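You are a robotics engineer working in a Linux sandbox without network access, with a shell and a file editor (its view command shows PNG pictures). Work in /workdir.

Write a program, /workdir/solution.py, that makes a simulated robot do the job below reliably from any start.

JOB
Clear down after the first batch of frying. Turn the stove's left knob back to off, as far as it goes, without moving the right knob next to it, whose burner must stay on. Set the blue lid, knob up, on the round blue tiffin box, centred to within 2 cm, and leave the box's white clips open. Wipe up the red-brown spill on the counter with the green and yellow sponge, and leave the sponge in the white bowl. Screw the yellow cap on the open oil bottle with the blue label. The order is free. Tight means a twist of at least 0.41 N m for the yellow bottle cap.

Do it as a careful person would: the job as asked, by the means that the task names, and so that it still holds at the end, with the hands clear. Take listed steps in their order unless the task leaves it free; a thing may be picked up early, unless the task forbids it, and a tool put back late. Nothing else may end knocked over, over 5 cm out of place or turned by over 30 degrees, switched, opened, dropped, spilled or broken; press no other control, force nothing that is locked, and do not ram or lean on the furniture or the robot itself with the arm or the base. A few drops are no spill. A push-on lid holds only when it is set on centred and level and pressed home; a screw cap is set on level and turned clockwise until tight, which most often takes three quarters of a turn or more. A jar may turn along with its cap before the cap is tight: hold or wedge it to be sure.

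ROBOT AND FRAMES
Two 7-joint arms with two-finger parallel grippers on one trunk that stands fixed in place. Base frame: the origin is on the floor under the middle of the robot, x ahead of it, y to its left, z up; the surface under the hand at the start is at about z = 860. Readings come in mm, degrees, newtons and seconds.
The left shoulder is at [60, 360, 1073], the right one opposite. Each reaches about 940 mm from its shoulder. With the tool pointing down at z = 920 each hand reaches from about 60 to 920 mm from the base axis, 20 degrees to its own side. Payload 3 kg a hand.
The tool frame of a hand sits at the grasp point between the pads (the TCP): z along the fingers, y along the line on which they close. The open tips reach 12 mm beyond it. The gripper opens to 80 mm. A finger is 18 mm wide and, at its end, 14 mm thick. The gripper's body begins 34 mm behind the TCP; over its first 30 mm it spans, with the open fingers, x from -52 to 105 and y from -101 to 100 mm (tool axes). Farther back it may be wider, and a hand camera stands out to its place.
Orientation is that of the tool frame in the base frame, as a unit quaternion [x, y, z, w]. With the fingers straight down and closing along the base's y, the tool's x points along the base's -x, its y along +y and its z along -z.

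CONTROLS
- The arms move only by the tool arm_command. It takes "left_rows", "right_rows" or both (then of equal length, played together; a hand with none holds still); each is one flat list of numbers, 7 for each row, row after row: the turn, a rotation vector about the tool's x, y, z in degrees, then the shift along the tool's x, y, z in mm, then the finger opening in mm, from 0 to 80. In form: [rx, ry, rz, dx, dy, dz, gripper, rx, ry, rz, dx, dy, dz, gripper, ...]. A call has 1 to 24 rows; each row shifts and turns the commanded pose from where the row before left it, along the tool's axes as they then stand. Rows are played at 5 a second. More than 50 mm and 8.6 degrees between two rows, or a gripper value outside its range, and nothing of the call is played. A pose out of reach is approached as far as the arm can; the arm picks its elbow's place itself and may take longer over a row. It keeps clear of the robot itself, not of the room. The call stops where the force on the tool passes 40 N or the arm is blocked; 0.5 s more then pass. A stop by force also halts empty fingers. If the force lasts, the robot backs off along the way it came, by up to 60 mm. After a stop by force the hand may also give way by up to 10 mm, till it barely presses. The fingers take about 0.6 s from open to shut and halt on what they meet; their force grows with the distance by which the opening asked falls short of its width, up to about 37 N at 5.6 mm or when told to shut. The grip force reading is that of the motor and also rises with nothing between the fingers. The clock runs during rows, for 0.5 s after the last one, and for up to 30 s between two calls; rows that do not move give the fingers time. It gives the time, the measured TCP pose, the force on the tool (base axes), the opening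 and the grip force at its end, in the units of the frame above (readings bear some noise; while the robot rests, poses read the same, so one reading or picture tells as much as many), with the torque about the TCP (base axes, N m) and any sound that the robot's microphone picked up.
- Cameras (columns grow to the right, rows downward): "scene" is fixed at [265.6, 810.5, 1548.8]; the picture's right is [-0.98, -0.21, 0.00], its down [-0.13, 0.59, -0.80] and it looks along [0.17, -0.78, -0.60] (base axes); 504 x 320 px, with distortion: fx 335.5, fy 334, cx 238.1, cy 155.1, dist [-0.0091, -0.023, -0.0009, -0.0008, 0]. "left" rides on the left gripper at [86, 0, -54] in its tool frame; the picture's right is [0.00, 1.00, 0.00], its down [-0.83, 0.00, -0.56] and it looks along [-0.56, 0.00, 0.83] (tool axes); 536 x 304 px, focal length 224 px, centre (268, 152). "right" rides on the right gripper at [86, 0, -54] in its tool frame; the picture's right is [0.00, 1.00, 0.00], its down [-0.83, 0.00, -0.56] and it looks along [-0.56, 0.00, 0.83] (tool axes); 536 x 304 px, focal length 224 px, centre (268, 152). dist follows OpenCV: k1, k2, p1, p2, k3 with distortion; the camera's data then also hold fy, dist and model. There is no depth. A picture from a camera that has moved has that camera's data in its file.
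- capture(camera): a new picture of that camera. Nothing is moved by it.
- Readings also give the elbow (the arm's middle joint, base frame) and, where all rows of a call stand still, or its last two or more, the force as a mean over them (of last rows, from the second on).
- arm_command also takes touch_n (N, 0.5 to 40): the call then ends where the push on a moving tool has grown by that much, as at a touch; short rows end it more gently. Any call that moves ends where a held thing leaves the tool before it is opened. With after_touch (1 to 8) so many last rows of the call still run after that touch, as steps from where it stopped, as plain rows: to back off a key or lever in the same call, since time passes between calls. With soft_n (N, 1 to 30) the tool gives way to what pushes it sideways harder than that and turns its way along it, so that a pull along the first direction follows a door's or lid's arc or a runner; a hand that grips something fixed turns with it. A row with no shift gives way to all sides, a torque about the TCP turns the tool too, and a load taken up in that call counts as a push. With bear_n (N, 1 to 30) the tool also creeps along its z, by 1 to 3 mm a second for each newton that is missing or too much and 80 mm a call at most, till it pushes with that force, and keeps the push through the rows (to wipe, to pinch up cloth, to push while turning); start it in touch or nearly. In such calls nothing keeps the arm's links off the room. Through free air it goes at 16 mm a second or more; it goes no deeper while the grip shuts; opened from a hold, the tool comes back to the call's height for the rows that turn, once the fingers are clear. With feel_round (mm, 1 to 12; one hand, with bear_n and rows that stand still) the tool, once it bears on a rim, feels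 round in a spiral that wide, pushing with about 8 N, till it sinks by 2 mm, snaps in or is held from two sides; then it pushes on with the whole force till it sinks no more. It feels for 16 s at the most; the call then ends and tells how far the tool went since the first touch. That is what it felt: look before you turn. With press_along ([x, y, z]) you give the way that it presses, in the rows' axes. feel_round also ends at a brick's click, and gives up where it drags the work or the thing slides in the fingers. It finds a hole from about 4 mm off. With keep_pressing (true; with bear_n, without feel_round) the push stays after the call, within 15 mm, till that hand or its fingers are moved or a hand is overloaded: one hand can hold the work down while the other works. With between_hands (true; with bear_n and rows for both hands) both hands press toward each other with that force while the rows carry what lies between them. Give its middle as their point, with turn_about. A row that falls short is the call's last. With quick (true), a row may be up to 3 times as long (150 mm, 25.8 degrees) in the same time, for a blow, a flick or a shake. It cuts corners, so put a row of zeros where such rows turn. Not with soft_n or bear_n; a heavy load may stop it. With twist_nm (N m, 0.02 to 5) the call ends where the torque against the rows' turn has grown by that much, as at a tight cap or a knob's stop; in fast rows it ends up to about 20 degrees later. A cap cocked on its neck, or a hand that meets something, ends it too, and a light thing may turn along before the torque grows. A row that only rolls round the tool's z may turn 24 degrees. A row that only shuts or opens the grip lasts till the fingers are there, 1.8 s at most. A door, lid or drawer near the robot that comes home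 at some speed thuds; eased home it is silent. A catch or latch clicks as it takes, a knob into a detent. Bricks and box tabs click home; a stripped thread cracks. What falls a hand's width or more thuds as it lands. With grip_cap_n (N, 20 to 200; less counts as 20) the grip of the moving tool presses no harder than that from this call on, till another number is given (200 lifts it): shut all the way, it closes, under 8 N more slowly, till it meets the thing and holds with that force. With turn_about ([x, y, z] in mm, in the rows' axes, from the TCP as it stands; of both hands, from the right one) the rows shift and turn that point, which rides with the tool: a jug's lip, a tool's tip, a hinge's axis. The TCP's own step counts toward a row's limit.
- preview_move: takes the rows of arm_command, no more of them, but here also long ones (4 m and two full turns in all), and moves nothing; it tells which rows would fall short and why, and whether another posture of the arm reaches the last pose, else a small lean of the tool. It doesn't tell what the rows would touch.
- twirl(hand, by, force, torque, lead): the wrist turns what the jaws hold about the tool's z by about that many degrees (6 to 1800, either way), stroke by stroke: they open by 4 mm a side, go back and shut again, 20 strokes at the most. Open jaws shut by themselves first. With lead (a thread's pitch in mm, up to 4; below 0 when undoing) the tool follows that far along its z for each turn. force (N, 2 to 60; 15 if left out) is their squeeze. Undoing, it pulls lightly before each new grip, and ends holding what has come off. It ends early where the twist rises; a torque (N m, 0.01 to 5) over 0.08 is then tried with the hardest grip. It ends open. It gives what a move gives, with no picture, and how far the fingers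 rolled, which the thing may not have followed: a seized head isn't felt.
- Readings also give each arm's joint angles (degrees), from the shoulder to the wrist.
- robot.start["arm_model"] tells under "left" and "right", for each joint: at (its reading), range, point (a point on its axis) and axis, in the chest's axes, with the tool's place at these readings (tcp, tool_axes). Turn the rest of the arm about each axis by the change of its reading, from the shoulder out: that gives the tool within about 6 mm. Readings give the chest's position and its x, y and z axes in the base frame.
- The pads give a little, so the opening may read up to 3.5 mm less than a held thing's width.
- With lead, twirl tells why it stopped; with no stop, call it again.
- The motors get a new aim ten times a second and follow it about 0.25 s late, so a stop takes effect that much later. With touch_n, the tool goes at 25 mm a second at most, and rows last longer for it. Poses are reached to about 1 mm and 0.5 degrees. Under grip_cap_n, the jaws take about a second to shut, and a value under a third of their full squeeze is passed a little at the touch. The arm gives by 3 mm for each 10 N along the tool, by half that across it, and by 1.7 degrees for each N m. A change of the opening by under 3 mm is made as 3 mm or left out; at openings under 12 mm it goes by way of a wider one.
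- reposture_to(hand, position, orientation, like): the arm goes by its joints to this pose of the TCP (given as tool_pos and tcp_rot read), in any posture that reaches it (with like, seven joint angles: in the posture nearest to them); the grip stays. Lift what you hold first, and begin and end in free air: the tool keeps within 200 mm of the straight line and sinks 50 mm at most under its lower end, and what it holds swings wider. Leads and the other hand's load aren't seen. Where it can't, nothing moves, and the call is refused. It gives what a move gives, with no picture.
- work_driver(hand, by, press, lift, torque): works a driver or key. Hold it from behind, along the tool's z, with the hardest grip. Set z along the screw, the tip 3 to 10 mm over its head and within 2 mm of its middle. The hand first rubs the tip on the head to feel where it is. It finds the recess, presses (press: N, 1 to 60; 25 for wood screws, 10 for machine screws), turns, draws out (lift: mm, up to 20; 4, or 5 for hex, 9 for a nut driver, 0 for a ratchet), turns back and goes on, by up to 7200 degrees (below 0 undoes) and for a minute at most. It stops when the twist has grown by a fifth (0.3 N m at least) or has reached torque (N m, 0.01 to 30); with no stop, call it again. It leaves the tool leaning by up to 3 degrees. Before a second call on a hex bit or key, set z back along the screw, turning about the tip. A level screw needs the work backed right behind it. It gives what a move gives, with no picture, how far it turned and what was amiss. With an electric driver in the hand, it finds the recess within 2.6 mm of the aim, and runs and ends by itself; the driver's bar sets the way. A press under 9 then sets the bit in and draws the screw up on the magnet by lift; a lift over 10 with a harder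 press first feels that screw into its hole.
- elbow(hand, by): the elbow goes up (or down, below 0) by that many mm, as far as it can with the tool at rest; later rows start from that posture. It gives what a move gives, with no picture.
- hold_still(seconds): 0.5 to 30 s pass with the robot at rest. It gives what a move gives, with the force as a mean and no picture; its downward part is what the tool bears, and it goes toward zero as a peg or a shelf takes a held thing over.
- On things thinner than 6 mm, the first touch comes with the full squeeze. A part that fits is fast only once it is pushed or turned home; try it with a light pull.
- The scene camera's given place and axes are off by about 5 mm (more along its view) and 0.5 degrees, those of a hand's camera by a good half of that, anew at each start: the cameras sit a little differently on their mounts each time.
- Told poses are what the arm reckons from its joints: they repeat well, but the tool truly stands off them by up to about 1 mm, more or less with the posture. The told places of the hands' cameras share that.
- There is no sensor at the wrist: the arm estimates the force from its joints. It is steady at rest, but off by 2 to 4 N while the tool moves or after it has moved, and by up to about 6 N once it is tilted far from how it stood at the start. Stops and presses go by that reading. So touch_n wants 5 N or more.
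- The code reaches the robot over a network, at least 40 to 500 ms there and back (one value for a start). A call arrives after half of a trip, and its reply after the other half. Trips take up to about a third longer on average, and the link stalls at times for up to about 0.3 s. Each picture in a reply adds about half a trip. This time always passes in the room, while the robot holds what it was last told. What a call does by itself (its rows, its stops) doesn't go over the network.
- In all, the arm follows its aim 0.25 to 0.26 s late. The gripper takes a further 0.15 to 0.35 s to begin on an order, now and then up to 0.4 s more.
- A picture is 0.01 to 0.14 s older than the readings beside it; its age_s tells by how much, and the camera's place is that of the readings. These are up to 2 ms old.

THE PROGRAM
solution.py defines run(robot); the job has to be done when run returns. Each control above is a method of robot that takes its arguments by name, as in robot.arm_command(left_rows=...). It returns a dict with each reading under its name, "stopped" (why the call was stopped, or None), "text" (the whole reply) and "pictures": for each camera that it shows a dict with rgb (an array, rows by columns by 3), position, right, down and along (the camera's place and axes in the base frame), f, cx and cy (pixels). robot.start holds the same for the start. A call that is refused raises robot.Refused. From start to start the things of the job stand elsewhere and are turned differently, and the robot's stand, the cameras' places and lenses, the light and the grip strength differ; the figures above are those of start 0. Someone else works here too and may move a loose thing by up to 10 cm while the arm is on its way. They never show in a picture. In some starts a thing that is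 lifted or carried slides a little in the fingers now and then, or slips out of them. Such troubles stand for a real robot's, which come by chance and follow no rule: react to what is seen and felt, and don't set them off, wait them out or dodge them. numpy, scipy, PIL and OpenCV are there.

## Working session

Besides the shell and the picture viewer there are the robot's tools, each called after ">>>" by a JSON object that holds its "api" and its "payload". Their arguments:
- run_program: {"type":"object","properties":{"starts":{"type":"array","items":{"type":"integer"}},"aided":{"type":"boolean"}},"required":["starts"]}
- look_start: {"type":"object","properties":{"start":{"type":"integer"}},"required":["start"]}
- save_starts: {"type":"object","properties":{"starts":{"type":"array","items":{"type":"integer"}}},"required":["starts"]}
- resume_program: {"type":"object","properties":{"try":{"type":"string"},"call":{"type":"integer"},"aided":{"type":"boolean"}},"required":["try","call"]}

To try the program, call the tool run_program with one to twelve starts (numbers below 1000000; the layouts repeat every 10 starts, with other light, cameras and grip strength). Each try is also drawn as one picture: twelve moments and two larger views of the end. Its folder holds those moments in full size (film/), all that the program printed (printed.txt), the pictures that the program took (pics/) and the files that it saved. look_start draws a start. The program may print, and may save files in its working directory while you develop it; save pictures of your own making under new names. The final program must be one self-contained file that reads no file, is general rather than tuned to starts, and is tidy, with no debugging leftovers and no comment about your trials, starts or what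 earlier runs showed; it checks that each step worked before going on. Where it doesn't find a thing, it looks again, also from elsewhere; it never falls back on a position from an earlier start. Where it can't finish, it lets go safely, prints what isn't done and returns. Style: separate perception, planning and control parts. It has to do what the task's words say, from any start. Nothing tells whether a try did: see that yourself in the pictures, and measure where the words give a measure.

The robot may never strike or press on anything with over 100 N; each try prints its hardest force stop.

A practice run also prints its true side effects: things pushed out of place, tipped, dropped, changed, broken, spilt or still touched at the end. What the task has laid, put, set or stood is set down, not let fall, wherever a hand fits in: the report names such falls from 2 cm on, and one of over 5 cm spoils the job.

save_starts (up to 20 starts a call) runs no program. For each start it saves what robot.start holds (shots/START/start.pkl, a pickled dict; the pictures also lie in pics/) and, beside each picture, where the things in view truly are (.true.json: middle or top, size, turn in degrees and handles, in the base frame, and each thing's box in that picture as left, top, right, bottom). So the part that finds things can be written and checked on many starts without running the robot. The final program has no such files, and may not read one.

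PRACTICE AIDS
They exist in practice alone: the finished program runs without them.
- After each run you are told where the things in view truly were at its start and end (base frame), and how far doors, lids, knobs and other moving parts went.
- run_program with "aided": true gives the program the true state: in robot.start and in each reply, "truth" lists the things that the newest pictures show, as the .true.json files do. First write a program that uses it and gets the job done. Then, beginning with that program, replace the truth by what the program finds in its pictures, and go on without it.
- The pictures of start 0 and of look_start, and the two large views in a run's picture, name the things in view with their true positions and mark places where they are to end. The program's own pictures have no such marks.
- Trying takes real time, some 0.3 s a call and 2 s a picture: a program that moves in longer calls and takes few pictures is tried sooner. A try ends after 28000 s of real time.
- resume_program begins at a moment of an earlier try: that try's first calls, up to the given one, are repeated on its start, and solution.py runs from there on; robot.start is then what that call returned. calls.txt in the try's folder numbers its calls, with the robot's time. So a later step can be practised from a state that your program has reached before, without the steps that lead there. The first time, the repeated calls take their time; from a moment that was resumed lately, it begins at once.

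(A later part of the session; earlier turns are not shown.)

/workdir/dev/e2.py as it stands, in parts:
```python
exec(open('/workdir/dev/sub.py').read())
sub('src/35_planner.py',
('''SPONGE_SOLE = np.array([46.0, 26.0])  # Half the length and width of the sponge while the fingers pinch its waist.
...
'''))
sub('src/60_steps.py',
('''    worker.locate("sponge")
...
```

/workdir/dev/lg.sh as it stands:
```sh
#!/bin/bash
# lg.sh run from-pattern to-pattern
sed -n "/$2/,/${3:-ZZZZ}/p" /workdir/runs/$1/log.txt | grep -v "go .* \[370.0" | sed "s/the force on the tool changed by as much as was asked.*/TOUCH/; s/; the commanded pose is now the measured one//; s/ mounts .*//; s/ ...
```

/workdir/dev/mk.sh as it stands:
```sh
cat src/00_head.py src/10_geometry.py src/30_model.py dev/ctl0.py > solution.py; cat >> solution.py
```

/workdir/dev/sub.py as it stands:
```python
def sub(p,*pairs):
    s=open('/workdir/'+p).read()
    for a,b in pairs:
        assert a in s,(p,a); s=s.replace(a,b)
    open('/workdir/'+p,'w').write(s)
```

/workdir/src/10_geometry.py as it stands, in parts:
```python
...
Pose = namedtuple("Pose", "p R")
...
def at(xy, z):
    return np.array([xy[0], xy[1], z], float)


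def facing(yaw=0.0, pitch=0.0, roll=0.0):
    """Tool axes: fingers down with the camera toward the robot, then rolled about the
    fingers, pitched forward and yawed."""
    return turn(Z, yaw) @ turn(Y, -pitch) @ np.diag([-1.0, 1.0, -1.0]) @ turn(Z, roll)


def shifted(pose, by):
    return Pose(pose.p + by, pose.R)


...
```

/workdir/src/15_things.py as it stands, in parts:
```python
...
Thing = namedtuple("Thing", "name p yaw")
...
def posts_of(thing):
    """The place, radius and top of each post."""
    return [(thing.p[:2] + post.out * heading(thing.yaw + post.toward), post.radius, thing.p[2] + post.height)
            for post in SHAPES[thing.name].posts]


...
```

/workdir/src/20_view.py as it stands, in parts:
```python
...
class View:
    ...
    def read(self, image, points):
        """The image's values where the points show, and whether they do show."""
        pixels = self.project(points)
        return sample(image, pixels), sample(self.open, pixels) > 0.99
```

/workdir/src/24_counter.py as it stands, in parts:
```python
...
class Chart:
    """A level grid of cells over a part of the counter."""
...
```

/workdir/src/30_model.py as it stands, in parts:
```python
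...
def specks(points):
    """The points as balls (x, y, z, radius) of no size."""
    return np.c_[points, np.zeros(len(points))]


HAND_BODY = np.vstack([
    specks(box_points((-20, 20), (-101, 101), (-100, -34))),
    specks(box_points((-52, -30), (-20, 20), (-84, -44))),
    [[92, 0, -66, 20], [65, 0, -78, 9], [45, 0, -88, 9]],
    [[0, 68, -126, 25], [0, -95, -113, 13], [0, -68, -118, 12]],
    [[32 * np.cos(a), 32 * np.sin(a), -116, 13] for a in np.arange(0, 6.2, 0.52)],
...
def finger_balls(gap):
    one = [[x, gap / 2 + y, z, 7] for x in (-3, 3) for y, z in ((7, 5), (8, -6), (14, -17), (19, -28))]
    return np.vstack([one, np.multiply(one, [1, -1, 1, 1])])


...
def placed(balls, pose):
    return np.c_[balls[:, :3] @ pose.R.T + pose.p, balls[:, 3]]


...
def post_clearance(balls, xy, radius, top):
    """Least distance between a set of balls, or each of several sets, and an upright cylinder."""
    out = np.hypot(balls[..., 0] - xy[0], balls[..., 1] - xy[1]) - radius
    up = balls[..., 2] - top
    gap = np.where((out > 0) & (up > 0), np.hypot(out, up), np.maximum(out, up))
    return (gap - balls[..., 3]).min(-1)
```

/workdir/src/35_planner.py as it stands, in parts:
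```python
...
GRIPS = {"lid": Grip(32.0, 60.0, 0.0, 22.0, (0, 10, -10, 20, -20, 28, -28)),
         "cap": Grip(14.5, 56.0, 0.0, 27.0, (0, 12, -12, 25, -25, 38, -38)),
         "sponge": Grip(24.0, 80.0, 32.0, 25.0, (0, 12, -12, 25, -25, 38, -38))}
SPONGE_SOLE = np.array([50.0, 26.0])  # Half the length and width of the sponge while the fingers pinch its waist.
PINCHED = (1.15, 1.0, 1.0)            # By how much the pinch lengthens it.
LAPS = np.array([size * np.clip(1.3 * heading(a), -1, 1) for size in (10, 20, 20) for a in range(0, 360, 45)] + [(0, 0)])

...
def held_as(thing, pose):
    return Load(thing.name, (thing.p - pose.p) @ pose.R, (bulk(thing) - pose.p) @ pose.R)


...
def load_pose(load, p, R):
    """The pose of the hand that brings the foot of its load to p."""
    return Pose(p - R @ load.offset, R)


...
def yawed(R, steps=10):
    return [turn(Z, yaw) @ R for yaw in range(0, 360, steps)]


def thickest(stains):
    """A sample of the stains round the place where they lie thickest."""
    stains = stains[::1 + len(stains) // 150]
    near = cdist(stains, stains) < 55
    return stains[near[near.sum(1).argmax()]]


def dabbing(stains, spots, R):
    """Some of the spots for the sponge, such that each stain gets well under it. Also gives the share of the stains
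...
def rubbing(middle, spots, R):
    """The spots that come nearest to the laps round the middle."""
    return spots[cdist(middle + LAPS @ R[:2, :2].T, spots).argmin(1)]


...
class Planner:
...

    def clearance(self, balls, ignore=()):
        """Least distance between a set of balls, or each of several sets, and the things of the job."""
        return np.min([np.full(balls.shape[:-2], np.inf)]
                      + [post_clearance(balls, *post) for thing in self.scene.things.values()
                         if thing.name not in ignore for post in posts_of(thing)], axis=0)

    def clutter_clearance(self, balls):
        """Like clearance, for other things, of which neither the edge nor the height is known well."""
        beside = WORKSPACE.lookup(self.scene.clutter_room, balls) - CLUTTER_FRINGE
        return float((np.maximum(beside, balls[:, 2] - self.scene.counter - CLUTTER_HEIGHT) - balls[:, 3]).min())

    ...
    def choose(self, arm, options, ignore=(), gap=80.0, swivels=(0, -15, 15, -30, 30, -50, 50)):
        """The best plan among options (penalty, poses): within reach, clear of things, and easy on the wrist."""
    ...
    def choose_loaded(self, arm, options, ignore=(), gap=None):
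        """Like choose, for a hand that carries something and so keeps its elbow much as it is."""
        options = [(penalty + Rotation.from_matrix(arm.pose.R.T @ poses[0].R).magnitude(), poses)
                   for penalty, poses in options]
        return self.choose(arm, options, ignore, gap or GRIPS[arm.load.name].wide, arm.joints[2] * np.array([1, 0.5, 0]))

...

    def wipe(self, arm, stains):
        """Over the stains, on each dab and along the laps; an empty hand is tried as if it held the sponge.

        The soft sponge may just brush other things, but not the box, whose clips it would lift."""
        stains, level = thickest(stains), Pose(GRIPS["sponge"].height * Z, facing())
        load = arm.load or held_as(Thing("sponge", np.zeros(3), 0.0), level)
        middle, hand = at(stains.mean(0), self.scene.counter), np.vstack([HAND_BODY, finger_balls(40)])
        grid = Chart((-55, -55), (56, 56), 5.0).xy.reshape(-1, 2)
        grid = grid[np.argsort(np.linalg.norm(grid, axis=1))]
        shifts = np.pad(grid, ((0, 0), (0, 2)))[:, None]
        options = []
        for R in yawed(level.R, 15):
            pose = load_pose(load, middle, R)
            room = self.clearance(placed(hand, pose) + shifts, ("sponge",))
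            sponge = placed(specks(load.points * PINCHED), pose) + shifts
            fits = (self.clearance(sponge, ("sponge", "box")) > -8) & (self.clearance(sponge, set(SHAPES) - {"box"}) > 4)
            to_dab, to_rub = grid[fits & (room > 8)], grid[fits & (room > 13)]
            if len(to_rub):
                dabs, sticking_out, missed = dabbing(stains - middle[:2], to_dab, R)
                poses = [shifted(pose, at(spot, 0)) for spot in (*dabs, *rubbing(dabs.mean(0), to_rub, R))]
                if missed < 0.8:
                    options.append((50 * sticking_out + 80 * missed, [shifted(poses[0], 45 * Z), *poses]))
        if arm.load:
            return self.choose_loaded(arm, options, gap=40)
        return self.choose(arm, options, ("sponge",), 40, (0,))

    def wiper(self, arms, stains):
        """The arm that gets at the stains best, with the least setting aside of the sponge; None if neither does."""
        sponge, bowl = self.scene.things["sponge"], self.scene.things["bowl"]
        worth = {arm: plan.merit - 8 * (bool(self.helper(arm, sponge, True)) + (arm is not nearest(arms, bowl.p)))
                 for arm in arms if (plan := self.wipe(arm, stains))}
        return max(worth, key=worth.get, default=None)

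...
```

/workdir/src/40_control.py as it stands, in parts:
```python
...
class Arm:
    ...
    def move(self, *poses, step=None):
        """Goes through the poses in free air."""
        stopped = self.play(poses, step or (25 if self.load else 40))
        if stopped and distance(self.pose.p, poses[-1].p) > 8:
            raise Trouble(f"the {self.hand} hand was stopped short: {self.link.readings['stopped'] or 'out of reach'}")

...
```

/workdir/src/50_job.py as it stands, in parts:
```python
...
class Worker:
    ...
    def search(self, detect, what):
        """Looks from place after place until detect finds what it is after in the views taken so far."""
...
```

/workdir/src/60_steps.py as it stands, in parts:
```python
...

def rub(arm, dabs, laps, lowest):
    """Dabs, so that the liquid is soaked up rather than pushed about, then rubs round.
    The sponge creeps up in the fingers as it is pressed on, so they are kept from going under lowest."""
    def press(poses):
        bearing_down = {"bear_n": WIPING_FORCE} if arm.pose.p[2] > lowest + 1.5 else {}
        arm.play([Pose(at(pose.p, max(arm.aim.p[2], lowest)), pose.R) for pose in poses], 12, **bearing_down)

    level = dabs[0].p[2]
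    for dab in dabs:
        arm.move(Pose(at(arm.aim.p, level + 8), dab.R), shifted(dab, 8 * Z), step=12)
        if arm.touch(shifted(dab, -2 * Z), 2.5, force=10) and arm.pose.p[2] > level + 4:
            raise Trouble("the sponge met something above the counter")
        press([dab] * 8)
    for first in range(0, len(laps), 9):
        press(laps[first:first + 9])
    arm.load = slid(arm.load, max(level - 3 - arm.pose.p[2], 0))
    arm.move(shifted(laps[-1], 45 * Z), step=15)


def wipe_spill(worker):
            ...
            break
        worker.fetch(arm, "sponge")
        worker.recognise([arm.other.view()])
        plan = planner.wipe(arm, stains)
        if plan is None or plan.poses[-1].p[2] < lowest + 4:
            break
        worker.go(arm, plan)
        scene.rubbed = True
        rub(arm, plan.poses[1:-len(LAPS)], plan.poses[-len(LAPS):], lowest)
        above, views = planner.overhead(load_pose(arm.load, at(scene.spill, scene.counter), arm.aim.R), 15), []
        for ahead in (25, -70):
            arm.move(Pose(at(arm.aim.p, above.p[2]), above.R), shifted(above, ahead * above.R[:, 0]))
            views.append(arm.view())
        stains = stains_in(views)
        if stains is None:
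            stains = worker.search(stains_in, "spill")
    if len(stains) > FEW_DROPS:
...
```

View /workdir/dev/a.png

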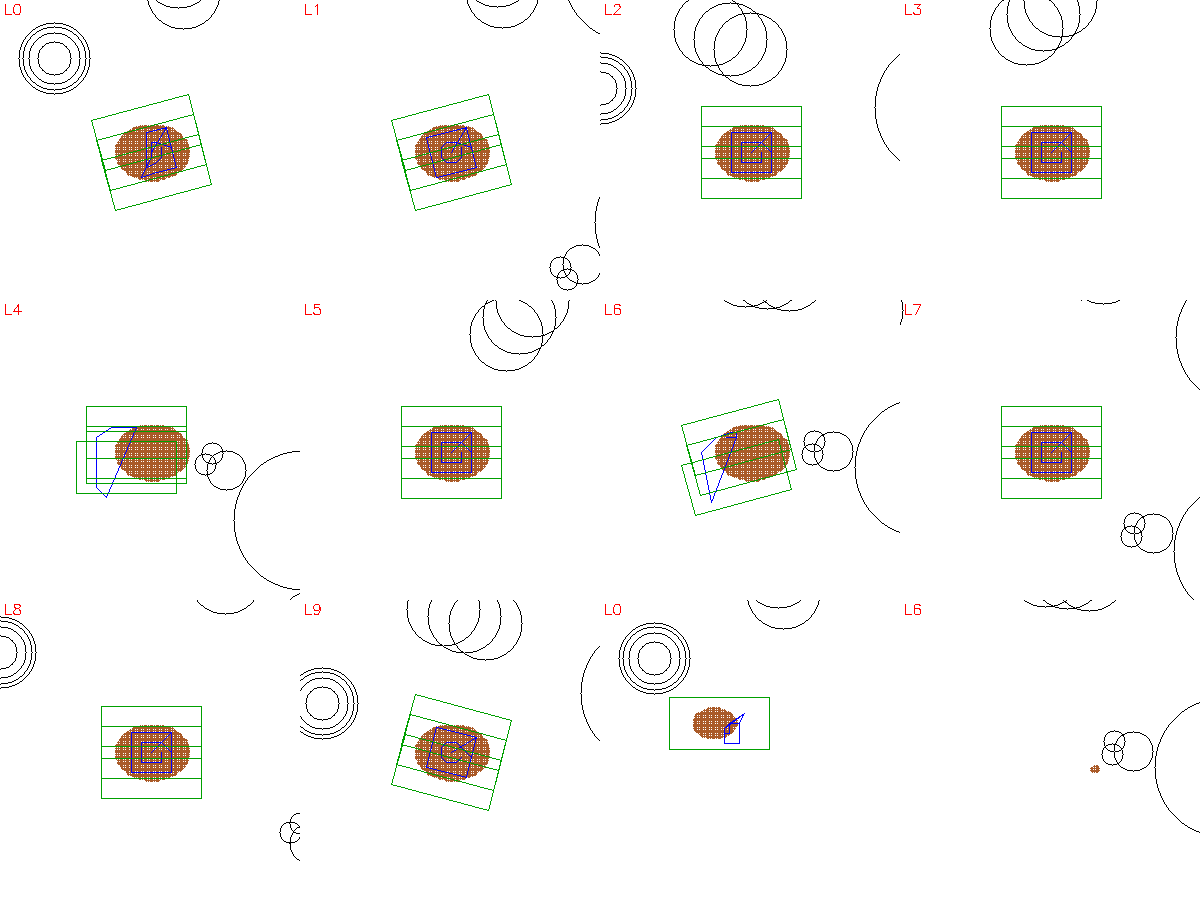

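```bash
cd /workdir; cat > dev/e3.py <<'E'
exec(open('/workdir/dev/sub.py').read())
s=open('src/35_planner.py').read()
a=s.index('    def wipe(self'); b=s.index('    def wiper(')
s=s[:a]+'''    def wipe(self, arm, stains):
        """Over the landing place, on each dab and along the laps; an empty hand is tried as if it held the sponge.

        The soft sponge may brush things and slip under the tip of a clip. It comes down and goes up at the landing
        place, where no clip is over it."""
        stains, level = thickest(stains), Pose(GRIPS["sponge"].height * Z, facing())
        load = arm.load or held_as(Thing("sponge", np.zeros(3), 0.0), level)
        middle, hand = at(stains.mean(0), self.scene.counter), np.vstack([HAND_BODY, finger_balls(40)])
        grid = Chart((-55, -55), (56, 56), 5.0).xy.reshape(-1, 2)
        grid = grid[np.argsort(np.linalg.norm(grid, axis=1))]
        shifts = np.pad(grid, ((0, 0), (0, 2)))[:, None]
        options = []
        for R in yawed(level.R, 15):
            pose = load_pose(load, middle, R)
            room, sponge_room = (self.clearance(placed(balls, pose) + shifts, ("sponge",))
                                 for balls in (hand, specks(load.points * PINCHED)))
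            to_dab, to_rub, to_land = (grid[(room > least) & (sponge_room > least_for_sponge)]
                                       for least, least_for_sponge in ((8, -8), (12, -8), (8, 7)))
            if len(to_rub) and len(to_land):
                dabs, sticking_out, missed = dabbing(stains - middle[:2], to_dab, R)
                spots = (to_land[cdist(dabs[:1], to_land).argmin()], *dabs, *rubbing(dabs.mean(0), to_rub, R))
                landing, *poses = (shifted(pose, at(spot, 0)) for spot in spots)
                if missed < 0.8:
                    options.append((50 * sticking_out + 80 * missed, [shifted(landing, 45 * Z), *poses]))
        if arm.load:
            return self.choose_loaded(arm, options, gap=40)
        return self.choose(arm, options, ("sponge",), 40, (0,))

'''+s[b:]
a=s.index('    def clearance(self'); b=s.index('    def clutter_clearance')
s=s[:a]+'''    def clearance(self, balls, ignore=()):
        """Least distance between a set of balls, or each of several sets, and the things of the job."""
        return np.min([np.full(balls.shape[:-2], np.inf)]
                      + [post_clearance(balls, *post) for thing in self.scene.things.values()
                         if thing.name not in ignore for post in posts_of(thing)], axis=0)

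'''+s[b:]
open('src/35_planner.py','w').write(s)
sub('src/30_model.py',('''    out = np.hypot(balls[..., 0] - xy[0], balls[..., 1] - xy[1]) - radius
    up = balls[..., 2] - top
    gap = np.where((out > 0) & (up > 0), np.hypot(out, up), np.maximum(out, up))
''','''    out = np.sqrt((balls[..., 0] - xy[0]) ** 2 + (balls[..., 1] - xy[1]) ** 2) - radius
    up = balls[..., 2] - top
    gap = np.where((out > 0) & (up > 0), np.sqrt(out ** 2 + up ** 2), np.maximum(out, up))
'''))
sub('src/60_steps.py',
('def rub(arm, dabs, laps, lowest):','def rub(arm, over_landing, dabs, laps, lowest):'),
('''    level = dabs[0].p[2]
    for dab in dabs:
        arm.move(Pose(at(arm.aim.p, level + 8), dab.R), shifted(dab, 8 * Z), step=12)
''','''    def skim_to(pose):
        arm.move(*(Pose(at(p, level + 8), pose.R) for p in (arm.aim.p, pose.p)), step=12)

    level = dabs[0].p[2]
    for dab in dabs:
        skim_to(dab)
'''),
('''    arm.move(shifted(laps[-1], 45 * Z), step=15)
''','''    skim_to(over_landing)
    arm.move(over_landing, step=15)
'''),
('rub(arm, plan.poses[1:-len(LAPS)]','rub(arm, plan.poses[0], plan.poses[1:-len(LAPS)]'))
E
python dev/e3.py; sed -i 's/^    if w:$/    if w:\n        cv2.circle(im,tuple(map(int,U(w.poses[0].p[:2]))),3,(255,0,255),-1)/' dev/t17.py; python dev/t17.py
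```

```text
0 ['None', 'm2 yaw-75 tilt0 J3=0 J4=121 J7=-34 dabs 3'] 7.4s
1 ['m19 yaw90 tilt0 J3=0 J4=119 J7=-48 dabs 3', 'm18 yaw-75 tilt0 J3=0 J4=127 J7=-38 dabs 3'] 5.9s
2 ['None', 'm19 yaw-90 tilt0 J3=0 J4=133 J7=-58 dabs 3'] 7.3s
3 ['m19 yaw90 tilt0 J3=0 J4=111 J7=-45 dabs 3', 'm19 yaw-90 tilt0 J3=0 J4=133 J7=-58 dabs 3'] 6.0s
4 ['None', 'm2 yaw-60 tilt0 J3=0 J4=119 J7=-19 dabs 4'] 7.3s
5 ['m19 yaw90 tilt0 J3=0 J4=119 J7=-48 dabs 3', 'm19 yaw-90 tilt0 J3=0 J4=127 J7=-53 dabs 3'] 6.2s
6 ['None', 'm-2 yaw-75 tilt0 J3=0 J4=133 J7=-41 dabs 5'] 8.4s
7 ['m13 yaw90 tilt0 J3=0 J4=111 J7=-45 dabs 3', 'm13 yaw-90 tilt0 J3=0 J4=133 J7=-58 dabs 3'] 6.2s
8 ['m-5 yaw60 tilt0 J3=0 J4=110 J7=-15 dabs 3', 'm19 yaw-90 tilt0 J3=0 J4=133 J7=-58 dabs 3'] 8.7s
9 ['None', 'm18 yaw-105 tilt0 J3=0 J4=133 J7=-73 dabs 3'] 7.3s
0 ['None', 'm5 yaw-90 tilt0 J3=0 J4=121 J7=-45 dabs 2'] 6.8s
6 ['m-6 yaw-45 tilt0 J3=0 J4=103 J7=90 dabs 1', 'm-0 yaw-45 tilt0 J3=0 J4=131 J7=-16 dabs 1'] 6.0s
```

View /workdir/dev/a.png

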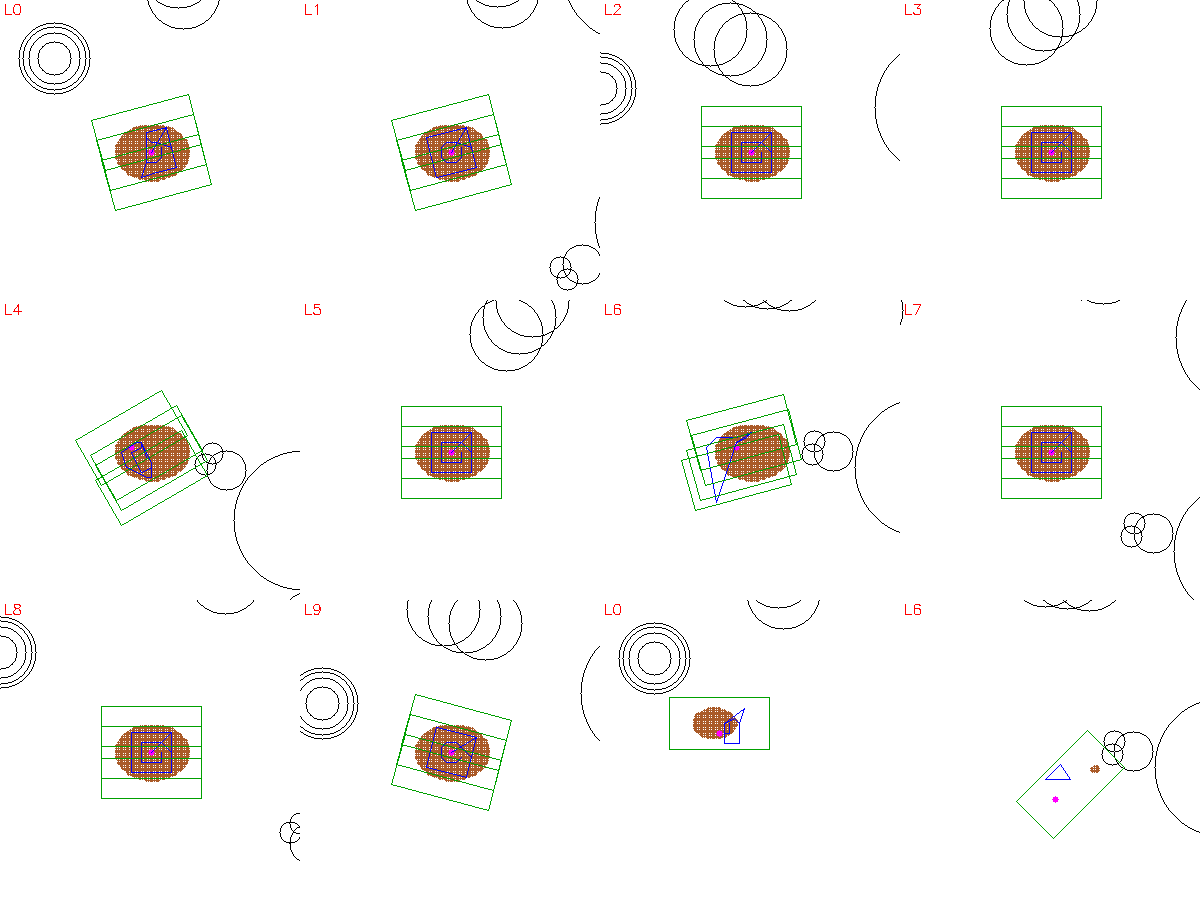

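```bash
cd /workdir; cat > dev/e4.py <<'E'
exec(open('/workdir/dev/sub.py').read())
sub('src/35_planner.py',
('''PINCHED = (1.15, 1.0, 1.0)            # By how much the pinch lengthens it.
''','''SPONGE_BALLS = np.array([[x, y, -16, 16] for x in np.linspace(-37, 37, 7) for y in (-16, 0, 16)])
'''),
('''            room, sponge_room = (self.clearance(placed(balls, pose) + shifts, ("sponge",))
                                 for balls in (hand, specks(load.points * PINCHED)))
            to_dab, to_rub, to_land = (grid[(room > least) & (sponge_room > least_for_sponge)]
                                       for least, least_for_sponge in ((8, -8), (12, -8), (8, 7)))
            if len(to_rub) and len(to_land):
                dabs, sticking_out, missed = dabbing(stains - middle[:2], to_dab, R)
                spots = (to_land[cdist(dabs[:1], to_land).argmin()], *dabs, *rubbing(dabs.mean(0), to_rub, R))
''','''            room, sponge_room = (self.clearance(balls + shifts, ("sponge",))
                                 for balls in (placed(hand, pose), placed(SPONGE_BALLS, Pose(middle, R))))
            to_wipe, to_land = (grid[(room > 8) & (sponge_room > least)] for least in (-7, 7))
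            if len(to_land):
                dabs, sticking_out, missed = dabbing(stains - middle[:2], to_wipe, R)
                spots = (to_land[cdist(dabs[:1], to_land).argmin()], *dabs, *rubbing(dabs.mean(0), to_wipe, R))
'''))
E
python dev/e4.py; python dev/t17.py
```

```text
0 ['None', 'm-1 yaw-120 tilt0 J3=0 J4=121 J7=-80 dabs 3'] 7.1s
1 ['m19 yaw90 tilt0 J3=0 J4=119 J7=-48 dabs 3', 'm18 yaw-75 tilt0 J3=0 J4=127 J7=-38 dabs 3'] 4.7s
2 ['None', 'm19 yaw-90 tilt0 J3=0 J4=133 J7=-58 dabs 3'] 6.0s
3 ['m19 yaw90 tilt0 J3=0 J4=111 J7=-45 dabs 3', 'm19 yaw-90 tilt0 J3=0 J4=133 J7=-58 dabs 3'] 5.3s
4 ['None', 'm-1 yaw-75 tilt0 J3=0 J4=119 J7=-33 dabs 4'] 5.9s
5 ['m19 yaw90 tilt0 J3=0 J4=119 J7=-48 dabs 3', 'm19 yaw-90 tilt0 J3=0 J4=127 J7=-53 dabs 3'] 5.5s
6 ['None', 'm-2 yaw-60 tilt0 J3=0 J4=133 J7=-28 dabs 4'] 5.6s
7 ['m13 yaw90 tilt0 J3=0 J4=111 J7=-45 dabs 3', 'm13 yaw-90 tilt0 J3=0 J4=133 J7=-58 dabs 3'] 3.8s
8 ['m-5 yaw60 tilt0 J3=0 J4=110 J7=-15 dabs 3', 'm19 yaw-90 tilt0 J3=0 J4=133 J7=-58 dabs 3'] 5.9s
9 ['None', 'm18 yaw-105 tilt0 J3=0 J4=133 J7=-73 dabs 3'] 5.7s
0 ['None', 'm5 yaw-90 tilt0 J3=0 J4=120 J7=-45 dabs 2'] 6.6s
6 ['m-23 yaw-30 tilt0 J3=0 J4=98 J7=74 dabs 1', 'm-18 yaw-45 tilt0 J3=0 J4=128 J7=-16 dabs 1'] 4.2s
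```

View /workdir/dev/a.png

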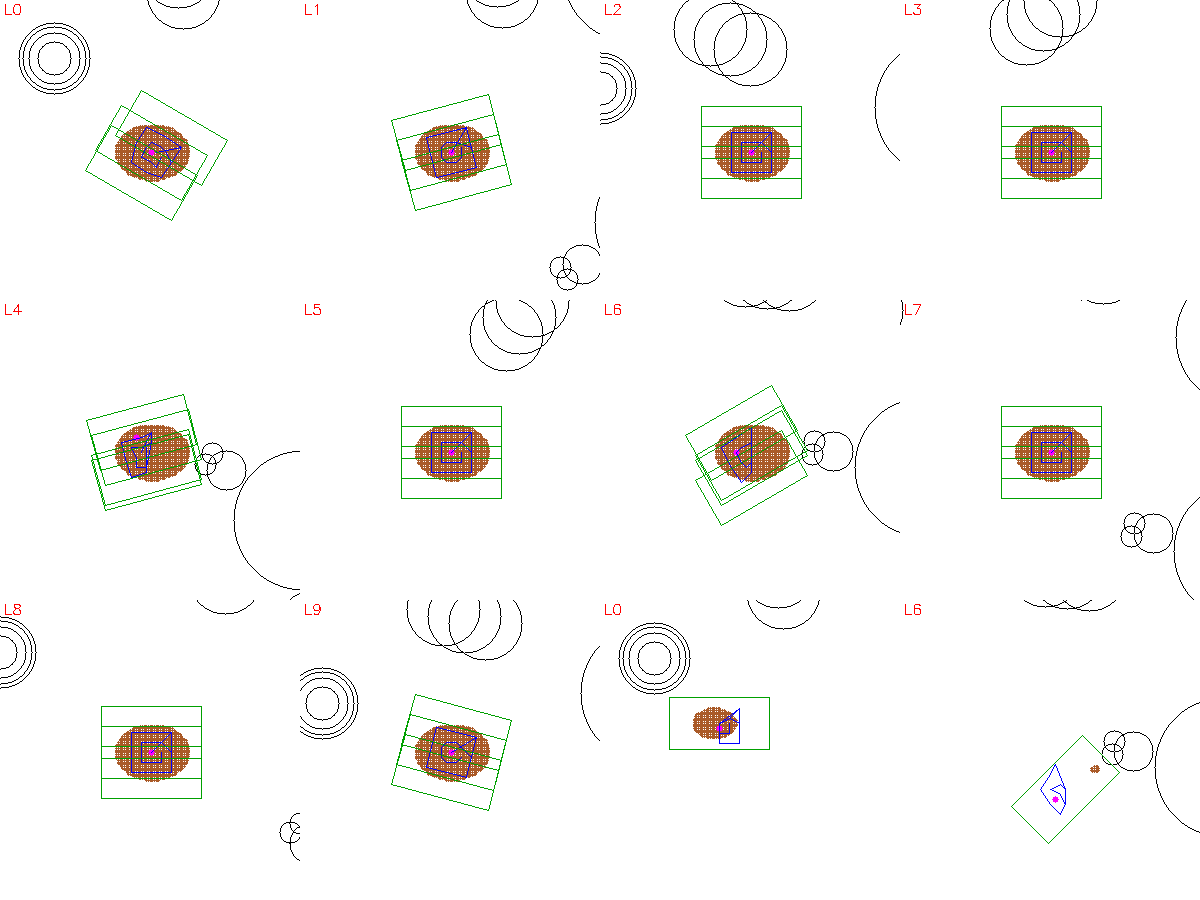

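```bash
cd /workdir; W=190 dev/lg.sh 027_start4 "= screw" "= set the" | tail -42; W=190 dev/lg.sh 027_start114 "= screw" "= set the" | tail -16
```

```text
136 t239 r n7  [319.4,-130.6,954] gap 56.2 0.0 F [1,1,-3] q [38,-24,3,163,1,41,40] 
137 shot 41 right
   note cap [319.4,-130.3,859.8] 0 err [-0.6,-0.3,-0.2]
138 t241 r n2  [318.6,-130.6,905.3] gap 56.2 0.1 F [0,-0,-1] q [38,-16,3,165,1,31,40] 
139 t241 r n1  [319.7,-130.1,906.8] gap 56.2 0.0 F [-1,0,-2] q [38,-16,3,165,2,30,39] 
140 shot 42 right
   note cap [319.4,-130.8,859.8] 0 err [-0.6,-0.8,-0.2]
141 t242 r n1  [319.8,-130.1,906.9] gap 56.2 0.0 F [-1,0,-2] q [38,-16,3,165,2,30,39] 
142 t243 r n1  [319.2,-131.2,906.9] gap 56.2 0.0 F [0,2,-2] q [38,-16,3,165,1,31,40] 
143 t245 r n8 {'touch_n': 10} [318.8,-131.1,874.4] gap 56.2 0.0 F [0,2,-1] q [37,-10,4,165,1,24,40] 
144 t247 r n1 {'grip_cap_n': 25} [318.8,-131.1,874.5] gap 32.4 21.9 F [0,2,-1] q [37,-10,4,166,1,24,40] 
145 t249 r n4  [319,-131.3,919.8] gap 32.4 21.4 F [-0,1,-2] q [37,-19,4,165,2,34,40] 
   go right merit 28 [400,-330,1164.8] yaw -0 tilt 0 [0,-39,4,141,2,78,2]
146 t253 r n20  [399.1,-329.4,1165.9] gap 32.0 20.0 F [0,1,-2] q [26,-41,-15,141,-10,80,16] 
   go left merit 26 [452.5,-212.6,963.3] yaw 105 tilt 85 [64,-10,-15,131,131,33,37]
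147 t257 repos l n0  [426.5,-116.3,1184.1] gap 72.5 0.0 F [-1,-2,3] q [61,-10,-12,131,131,34,38] 
148 shot 43 left
   note bottle [454.3,-218.3,859.8] 0 err [0.3,-0.3,-0.2]
149 t260 l n9  [426.7,-116.5,971.8] gap 80.0 0.0 F [-0,-3,4] q [60,12,-15,138,145,61,19] 
150 shot 44 left
   note bottle [454.6,-217.6,859.8] 0 err [0.6,0.4,-0.2]
151 t261 l n2  [437.3,-156.4,968] gap 80.0 0.0 F [-2,-4,3] q [60,17,-13,130,147,58,20] 
152 t262 l n1  [438.6,-156.1,968.1] gap 80.0 0.1 F [-2,-5,4] q [60,17,-13,130,147,58,20] 
153 shot 45 left
   note bottle [454.8,-217.7,859.8] 0 err [0.8,0.3,-0.2]
154 t264 l n8  [453.3,-212.9,962.9] gap 80.0 0.1 F [-1,-3,5] q [61,25,-10,119,150,54,21] 
155 t267 l n1 {'grip_cap_n': 200.0} [453.9,-212.7,963.7] gap 58.9 33.7 F [-2,-4,3] q [61,24,-10,119,149,54,21] 
   go right merit 28 [454.2,-217.6,1077] yaw -1 tilt 0 [37,-25,-15,136,-7,68,26]
156 t269 r n8  [454.7,-216.6,1117.2] gap 32.0 19.2 F [-1,1,-0] q [31,-24,-9,136,-4,68,24] 
157 shot 46 right
   check_load True [-0.6,0,14.7] -> [-1.1,-0,16] err [-0.3,-0.8,-1.8]
158 t270 r n3  [453.2,-217.1,1091.4] gap 32.0 19.9 F [-0,0,-1] q [30,-23,-9,139,-4,64,24] 
159 t271 r n1  [454.5,-217.8,1090.6] gap 32.0 19.8 F [0,0,-1] q [30,-23,-9,139,-4,64,24] 
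160 t276 r n24 {'touch_n': 6.0} [454.2,-217.7,1066.7] gap 32.0 19.7 F [0,2,-1] q [32,-22,-11,142,-5,60,24] 
161 t278 r n6 {'touch_n': 6.0} [454.2,-217.5,1066.7] gap 32.0 20.7 F [-0,1,-1] q [32,-22,-11,142,-5,60,24] stopped in row 4 (right hand): TOUCH
162 t279 r n1 {'grip_cap_n': 200.0} [454.1,-217.7,1066.7] gap 48.0 0.0 F [-1,2,0] q [32,-22,-11,142,-5,60,24] 
163 t280 r n1  [455.6,-218.3,1065.1] gap 48.0 0.1 F [-1,1,-1] q [32,-21,-11,142,-5,59,24] 
164 t319 twirl r n0 {'by': 720,'force': 20,'lead': 3.5,'torque': 0.65} [455.8,-219,1061.4] gap 49.9 0.0 F [1,0,-2] q [16,-21,2,142,1,58,41] fingers rolled: 373.0;strokes: 4;stopped: the twis
165 t320 r n1 {'grip_cap_n': 200.0} [455.8,-219,1061.4] gap 60.1 0.2 F [1,0,-2] q [16,-21,2,142,1,58,41] 
166 t322 r n4  [455.4,-219.4,1121.4] gap 60.1 0.0 F [2,-0,-2] q [16,-24,2,136,1,67,41] 
167 t324 l n1 {'grip_cap_n': 200.0} [454.4,-212.9,964.1] gap 79.6 0.8 F [-0,-2,5] q [61,25,-10,119,150,54,21] 
===== set the lid on the box after call 167
154 t320 l n1 {'grip_cap_n': 200.0} [452.8,-212.7,965.1] gap 58.3 40.8 F [1,-2,2] q [61,24,-11,119,150,54,21] 
   go right merit 28 [455,-218.7,1077.4] yaw 0 tilt 0 [36,-25,-15,136,-6,68,25]
155 t323 r n8  [455.3,-217.8,1117.3] gap 32.5 23.6 F [1,-2,2] q [31,-24,-10,136,-4,67,23] 
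156 shot 46 right
   check_load True [0.5,-0,14.2] -> [0.1,0,14.8] err [1.2,0.2,-0.5]
157 t325 r n3  [455.4,-218.7,1089.7] gap 32.5 23.8 F [0,1,3] q [30,-23,-10,139,-4,63,23] 
158 t326 r n1  [454.5,-218.3,1090.7] gap 32.5 23.4 F [2,0,1] q [30,-23,-10,139,-4,63,23] 
159 t332 r n24 {'touch_n': 6.0} [454.7,-218.2,1066.8] gap 32.5 23.8 F [4,-2,2] q [30,-22,-10,142,-4,59,23] 
160 t333 r n6 {'touch_n': 6.0} [455,-218.4,1066.8] gap 32.5 23.3 F [3,-1,2] q [30,-22,-10,142,-4,59,23] stopped in row 4 (right hand): TOUCH
161 t335 r n1 {'grip_cap_n': 200.0} [455.1,-218.4,1066.8] gap 48.4 0.1 F [3,-1,2] q [30,-22,-10,142,-4,59,23] 
162 t336 r n1  [455.1,-218.4,1066.8] gap 48.4 0.1 F [4,-1,2] q [30,-22,-10,142,-4,59,23] 
163 t383 twirl r n0 {'by': 720,'force': 20,'lead': 3.5,'torque': 0.65} [454.1,-218.2,1063] gap 49.9 0.1 F [1,-1,1] q [24,-21,-4,142,-2,59,-18] fingers rolled: 366.0;strokes: 5;stopped: the t
164 t384 r n1 {'grip_cap_n': 200.0} [454.1,-218.2,1062.9] gap 59.7 0.0 F [1,-1,2] q [24,-21,-4,142,-2,59,-18] 
165 t386 r n4  [453.9,-218.7,1123] gap 59.7 0.0 F [2,-2,1] q [24,-24,-4,136,-2,68,-18] 
166 t387 l n1 {'grip_cap_n': 200.0} [452.6,-212.8,965] gap 80.0 0.0 F [1,-2,0] q [61,24,-11,119,150,53,21] 
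===== set the lid on the box after call 166
```

```bash
cd /workdir; W=190 dev/lg.sh 027_start4 "= set the" | head -14;  W=190 dev/lg.sh 027_start114 "= set the" | head -5
```

```text
===== set the lid on the box after call 167
168 t325 repos r n0  [370.3,-310.4,1289.7] gap 60.1 0.1 F [2,1,-2] q [7,-32,0,116,1,108,7] 
169 t327 l n7  [428,-117.9,972.3] gap 79.6 0.0 F [-0,-3,2] q [57,12,-12,137,145,60,19] 
170 t329 l n4  [427.9,-117.9,1124.7] gap 79.6 0.1 F [-1,-2,2] q [57,-5,-9,134,136,41,31] 
171 t333 repos l n0  [369.6,310,1290] gap 79.6 0.0 F [0,-2,-1] q [8,-32,0,116,1,108,8] 
172 shot 47 left
173 shot 48 right
   note box [569.5,133.7,859.8] 3 err [1.5,1.7,-0.2]
   note bottle [456.3,-200.7,859.8] 0 err [0.3,0.3,-0.2]
   go left merit 28 [569.5,133.7,1124.8] yaw 0 tilt 10 [22,5,0,102,3,81,21]
174 t337 repos l n0  [569.4,133.9,1125.8] gap 79.6 0.0 F [0,1,-1] q [18,5,4,101,3,82,22] 
175 shot 49 left
   note box [569.1,132.3,859.8] 0 err [1.1,0.3,-0.2]
   go left merit 23 [350.7,285.4,892.5] yaw 0 tilt 10 [12,-38,0,144,2,83,12]
===== set the lid on the box after call 166
167 t389 repos r n0  [369.6,-309.7,1290.2] gap 59.7 0.1 F [0,-2,-1] q [7,-32,0,116,1,108,8] 
168 t392 l n7  [429,-115.3,974.2] gap 80.0 0.0 F [2,-2,-1] q [57,12,-12,137,145,59,19] 
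169 t394 l n4  [428.6,-115.9,1127.2] gap 80.0 0.1 F [1,-1,-1] q [57,-5,-10,134,136,40,31] 
170 t398 repos l n0  [370.5,310.6,1291] gap 80.0 0.0 F [1,1,-1] q [8,-32,0,115,1,108,8] 
```

```bash
cd /workdir; cat > dev/t23.py <<'E'
import pickle,sys,glob,numpy as np,re
for d in sorted(sum((glob.glob(f'/workdir/runs/{p}_start*') for p in sys.argv[1:]),[])):
    S=pickle.load(open(d+'/shots.pkl','rb')); B=[]
    for s in S:
        for t in s['truth'] or []:
            if t['name']=='blue oil bottle' and (not B or B[-1]!=(*t['centre'][:2],t['yaw'])): B.append((*t['centre'][:2],t['yaw']))
    L=open(d+'/log.txt').read(); m=re.search(r'go left merit \d+ \S+ \S+ \S+ yaw (\S+) tilt 85 (.*)',L)
    op=[l for l in L.split('===== set the lid')[0].split('\n') if 'grip_cap' in l][-1]
    print(d[-12:],B, m and m.groups(), op.split('gap')[1][:10])
E
python dev/t23.py 022 023 024 027
```

```text
s/022_start1 [(314.0, -173.0, 41.0)] None  33.4 10.1
s/023_start4 [(454.0, -218.0, -115.0), (455.0, -218.0, -116.0), (454.0, -218.0, -120.0)] ('105', '[64, -10, -15, 131, 131, 33, 37]')  79.6 0.0 
s/023_start5 [(314.0, -169.0, -83.0), (313.0, -169.0, -81.0), (314.0, -168.0, -78.0)] ('90', '[50, -28, 0, 150, 116, 45, 49]')  80.0 0.1 
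s/023_start6 [(475.0, -112.0, -87.0), (474.0, -112.0, -86.0), (475.0, -112.0, -86.0)] ('110', '[38, -22, 0, 144, 125, 39, 44]')  79.9 0.1 
s/023_start7 [(358.0, -104.0, -94.0), (359.0, -104.0, -94.0), (359.0, -106.0, -102.0)] ('90', '[35, -31, 0, 153, 105, 57, 55]')  79.7 0.1 
s/023_start8 [(400.0, -71.0, -170.0), (400.0, -71.0, -168.0), (400.0, -71.0, -167.0)] ('90', '[24, -27, 0, 150, 99, 66, 56]')  79.5 0.0 
s/023_start9 [(451.0, -49.0, 92.0), (450.0, -49.0, 92.0)] ('90', '[17, -20, 0, 144, 95, 72, 55]')  80.0 0.1 
024_start100 [(406.0, -117.0, -8.0), (406.0, -117.0, -7.0)] ('105', '[43, -30, 0, 150, 124, 38, 45]')  80.1 0.0 
024_start101 [(314.0, -173.0, 41.0), (313.0, -173.0, 43.0), (313.0, -171.0, 45.0)] ('90', '[50, -28, 0, 149, 117, 45, 49]')  79.8 0.1 
024_start102 [(436.0, -71.0, 99.0), (435.0, -70.0, 101.0), (435.0, -71.0, 103.0)] ('90', '[22, -21, 0, 145, 98, 68, 55]')  80.0 0.1 
024_start103 [(412.0, -147.0, -31.0)] ('90', '[35, -18, 0, 141, 106, 58, 53]')  80.0 0.0 
024_start104 [(454.0, -218.0, -115.0), (454.0, -218.0, -116.0), (454.0, -219.0, -119.0)] ('105', '[64, -10, -15, 131, 131, 33, 37]')  80.0 0.1 
024_start105 [(314.0, -169.0, -83.0), (314.0, -169.0, -82.0), (314.0, -167.0, -79.0)] ('90', '[49, -29, 0, 150, 116, 45, 49]')  79.9 0.1 
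024_start106 [(475.0, -112.0, -87.0), (476.0, -111.0, -86.0), (476.0, -111.0, -84.0)] ('115', '[59, -24, -15, 142, 137, 28, 30]')  80.0 0.0 
024_start107 [(358.0, -104.0, -94.0), (357.0, -102.0, -99.0)] ('90', '[35, -31, 0, 153, 105, 57, 55]')  80.0 0.0 
024_start109 [(451.0, -49.0, 92.0), (450.0, -49.0, 92.0)] ('90', '[17, -20, 0, 144, 95, 72, 55]')  79.9 0.1 
s/024_start8 [(400.0, -71.0, -170.0), (400.0, -71.0, -169.0), (400.0, -71.0, -166.0)] ('90', '[24, -27, 0, 150, 99, 66, 56]')  79.5 0.0 
027_start100 [(406.0, -117.0, -8.0), (407.0, -116.0, -9.0), (407.0, -117.0, -14.0)] ('90', '[31, -22, 0, 145, 104, 61, 54]')  80.1 0.0 
027_start110 [(406.0, -117.0, -8.0), (406.0, -117.0, -7.0), (406.0, -117.0, -8.0), (406.0, -114.0, -15.0)] ('90', '[31, -22, 0, 145, 104, 60, 54]')  80.1 0.1 
027_start114 [(454.0, -218.0, -115.0), (454.0, -219.0, -120.0)] ('105', '[64, -10, -15, 131, 131, 34, 38]')  80.0 0.0 
027_start116 [(475.0, -112.0, -87.0), (476.0, -112.0, -86.0), (475.0, -112.0, -86.0)] ('115', '[59, -24, -15, 142, 137, 28, 30]')  79.7 0.0 
027_start126 [(475.0, -112.0, -87.0), (475.0, -112.0, -86.0), (475.0, -112.0, -85.0)] ('110', '[39, -22, 0, 143, 126, 39, 43]')  80.0 0.1 
s/027_start4 [(454.0, -218.0, -115.0), (455.0, -217.0, -115.0), (456.0, -201.0, -99.0)] ('105', '[64, -10, -15, 131, 131, 33, 37]')  79.6 0.8 
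```

```bash
cd /workdir; sed -n 163,173p runs/027_start4/calls.txt | cut -c1-200; cat dev/build.sh; cat > solution.py <<'E'
import numpy as np
from scipy.spatial.transform import Rotation
def run(robot):
    def see(tag):
        for cam in ('scene','left'):
            r=robot.capture(camera=cam)
            b=[t for t in r.get('truth') or [] if t['name']=='blue oil bottle']
            if b: print(tag,cam,round(r['t']),b[0]['centre'],b[0]['yaw'],b[0]['tilt'],r['left_tool_pos'],r['left_finger_gap'],r['left_finger_force']); return
        print(tag,'not in view')
    see('held')
    robot.arm_command(left_rows=[0,0,0,0,0,0,80],grip_cap_n=200); see('opened')
    robot.reposture_to(hand='right',position=[370,-310,1290],orientation=(Rotation.from_euler('y',12,degrees=True)*Rotation.from_quat([0,1,0,0])).as_quat().tolist(),like=[7,-32,0,116,1,108,7]); see('right gone')
    robot.arm_command(left_rows=[0,0,0,0,0,-14.3,80]*7); see('left back')
E
```

```text
163 279.6 s arm_command
164 319.3 s twirl
165 320.4 s arm_command
166 321.8 s arm_command
167 323.7 s arm_command
168 325.4 s reposture_to
169 327.4 s arm_command
170 328.8 s arm_command
171 332.7 s reposture_to
172 332.8 s capture
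173 332.9 s capture
cd /workdir; cat src/*.py dev/hook.py > solution.py
python - "$@" <<'P' >> solution.py
import sys,pickle
print('_MODEL =',repr(pickle.load(open('shots/0/start.pkl','rb'))['arm_model']))
for a in sys.argv[1:]: print(a)
P
python -m pyflakes solution.py 2>/dev/null | head; python -c "import ast;ast.parse(open('/workdir/solution.py').read())"
```

>>> {"api": "resume_program", "payload": {"try": "runs/027_start4", "call": 166, "aided": true}}

```text
start 4: the program crashed; ended at 322 s after 1 calls; force stops 0; side effects: tiffin clip2 was changed; oil bottle is still touched; picture: runs/028_start4/film.png
truly, at the start (base frame, mm): left stove knob middle [934.0, 5.0, 906.0], turned to 90.0 degrees (shut 0.0, open 170.0); tiffin lid middle [349.0, 285.0, 879.0], turned -93.0 degrees; blue tiffin box middle [568.0, 132.0, 903.0], turned -3.0 degrees; sponge middle [275.0, 72.0, 876.0]; blue oil bottle middle [454.0, -218.0, 961.0], turned -115.0 degrees; right stove knob middle [934.0, -85.0, 906.0], turned to 90.0 degrees (shut 0.0, open 170.0); kadai pan middle [674.0, -240.0, 908.0], turned -90.0 degrees; mustard cup middle [602.0, -401.0, 885.0], turned -90.0 degrees; back tiffin clip middle [512.0, 214.0, 906.0], turned to 100.0 degrees (shut 0.0, open 100.0); coriander cup middle [663.0, -411.0, 885.0], turned -90.0 degrees; cumin cup middle [563.0, -449.0, 885.0], turned -90.0 degrees; cereal bowl middle [397.0, -372.0, 894.0], turned 93.0 degrees; chilli cup middle [624.0, -459.0, 885.0], turned -90.0 degrees; spice spoon middle [687.0, -481.0, 907.0], turned -110.0 degrees; round spice box middle [624.0, -459.0, 890.0], turned -90.0 degrees; salt jar lid middle [879.0, -256.0, 967.0], turned -90.0 degrees
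truly, at the end (base frame, mm): left stove knob middle [934.0, 5.0, 906.0], turned to 0.5 degrees (shut 0.0, open 170.0); tiffin lid middle [349.0, 285.0, 879.0], turned -93.0 degrees; blue tiffin box middle [568.0, 132.0, 903.0], turned -4.0 degrees; sponge middle [397.0, -372.0, 900.0]; mixing bowl top [397.0, -372.0, 868.0], turned 93.0 degrees; blue oil bottle middle [455.0, -216.0, 962.0], turned -120.0 degrees; right stove knob middle [934.0, -85.0, 906.0], turned to 90.0 degrees (shut 0.0, open 170.0); yellow bottle cap middle [456.0, -218.0, 1058.0], turned -73.0 degrees; cereal bowl middle [397.0, -372.0, 894.0], turned 93.0 degrees; kadai pan middle [674.0, -240.0, 908.0], turned -90.0 degrees; mustard cup middle [602.0, -401.0, 885.0], turned -90.0 degrees; cumin cup middle [563.0, -450.0, 885.0], turned -90.0 degrees; front tiffin clip middle [515.0, 51.0, 925.0], turned to 57.5 degrees (shut 0.0, open 100.0); coriander cup middle [663.0, -411.0, 885.0], turned -90.0 degrees; blue work mat middle [734.0, -183.0, 861.0], turned -90.0 degrees; chilli cup middle [624.0, -459.0, 885.0], turned -90.0 degrees
truly, parts that move: left stove knob turns from 0 (shut) to 170 (open) degrees: 90 at the start, -0 to 90 on the way, 0.5 at the end; right stove knob turns from 0 (shut) to 170 (open) degrees: 90 at the start, 90 to 90 on the way, 90 at the end; back tiffin clip turns from 0 (shut) to 100 (open) degrees: 100 at the start, 100 to 100 on the way, 100 at the end; front tiffin clip turns from 0 (shut) to 100 (open) degrees: 100 at the start, 57.5 to 100 on the way, 57.5 at the end; side tiffin clip turns from 0 (shut) to 100 (open) degrees: 100 at the start, 100 to 100 on the way, 100 at the end; left counter cupboard door turns from 0 (shut) to 108 (open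) degrees: 0 at the start, 0 to 0 on the way, 0 at the end
Traceback (most recent call last):
  File "solution.py", line 10, in run
    see('held')
    ~~~^^^^^^^^
  File "solution.py", line 8, in see
    if b: print(tag,cam,round(r['t']),b[0]['centre'],b[0]['yaw'],b[0]['tilt'],r['left_tool_pos'],r['left_finger_gap'],r['left_finger_force']); return
                              ~^^^^^
KeyError: 't'
```

```bash
cd /workdir; sed -i "s/round(r\['t'\]),//; s/,r\['left_tool_pos'\],r\['left_finger_gap'\],r\['left_finger_force'\]//" solution.py
```

```text
(no output)
```

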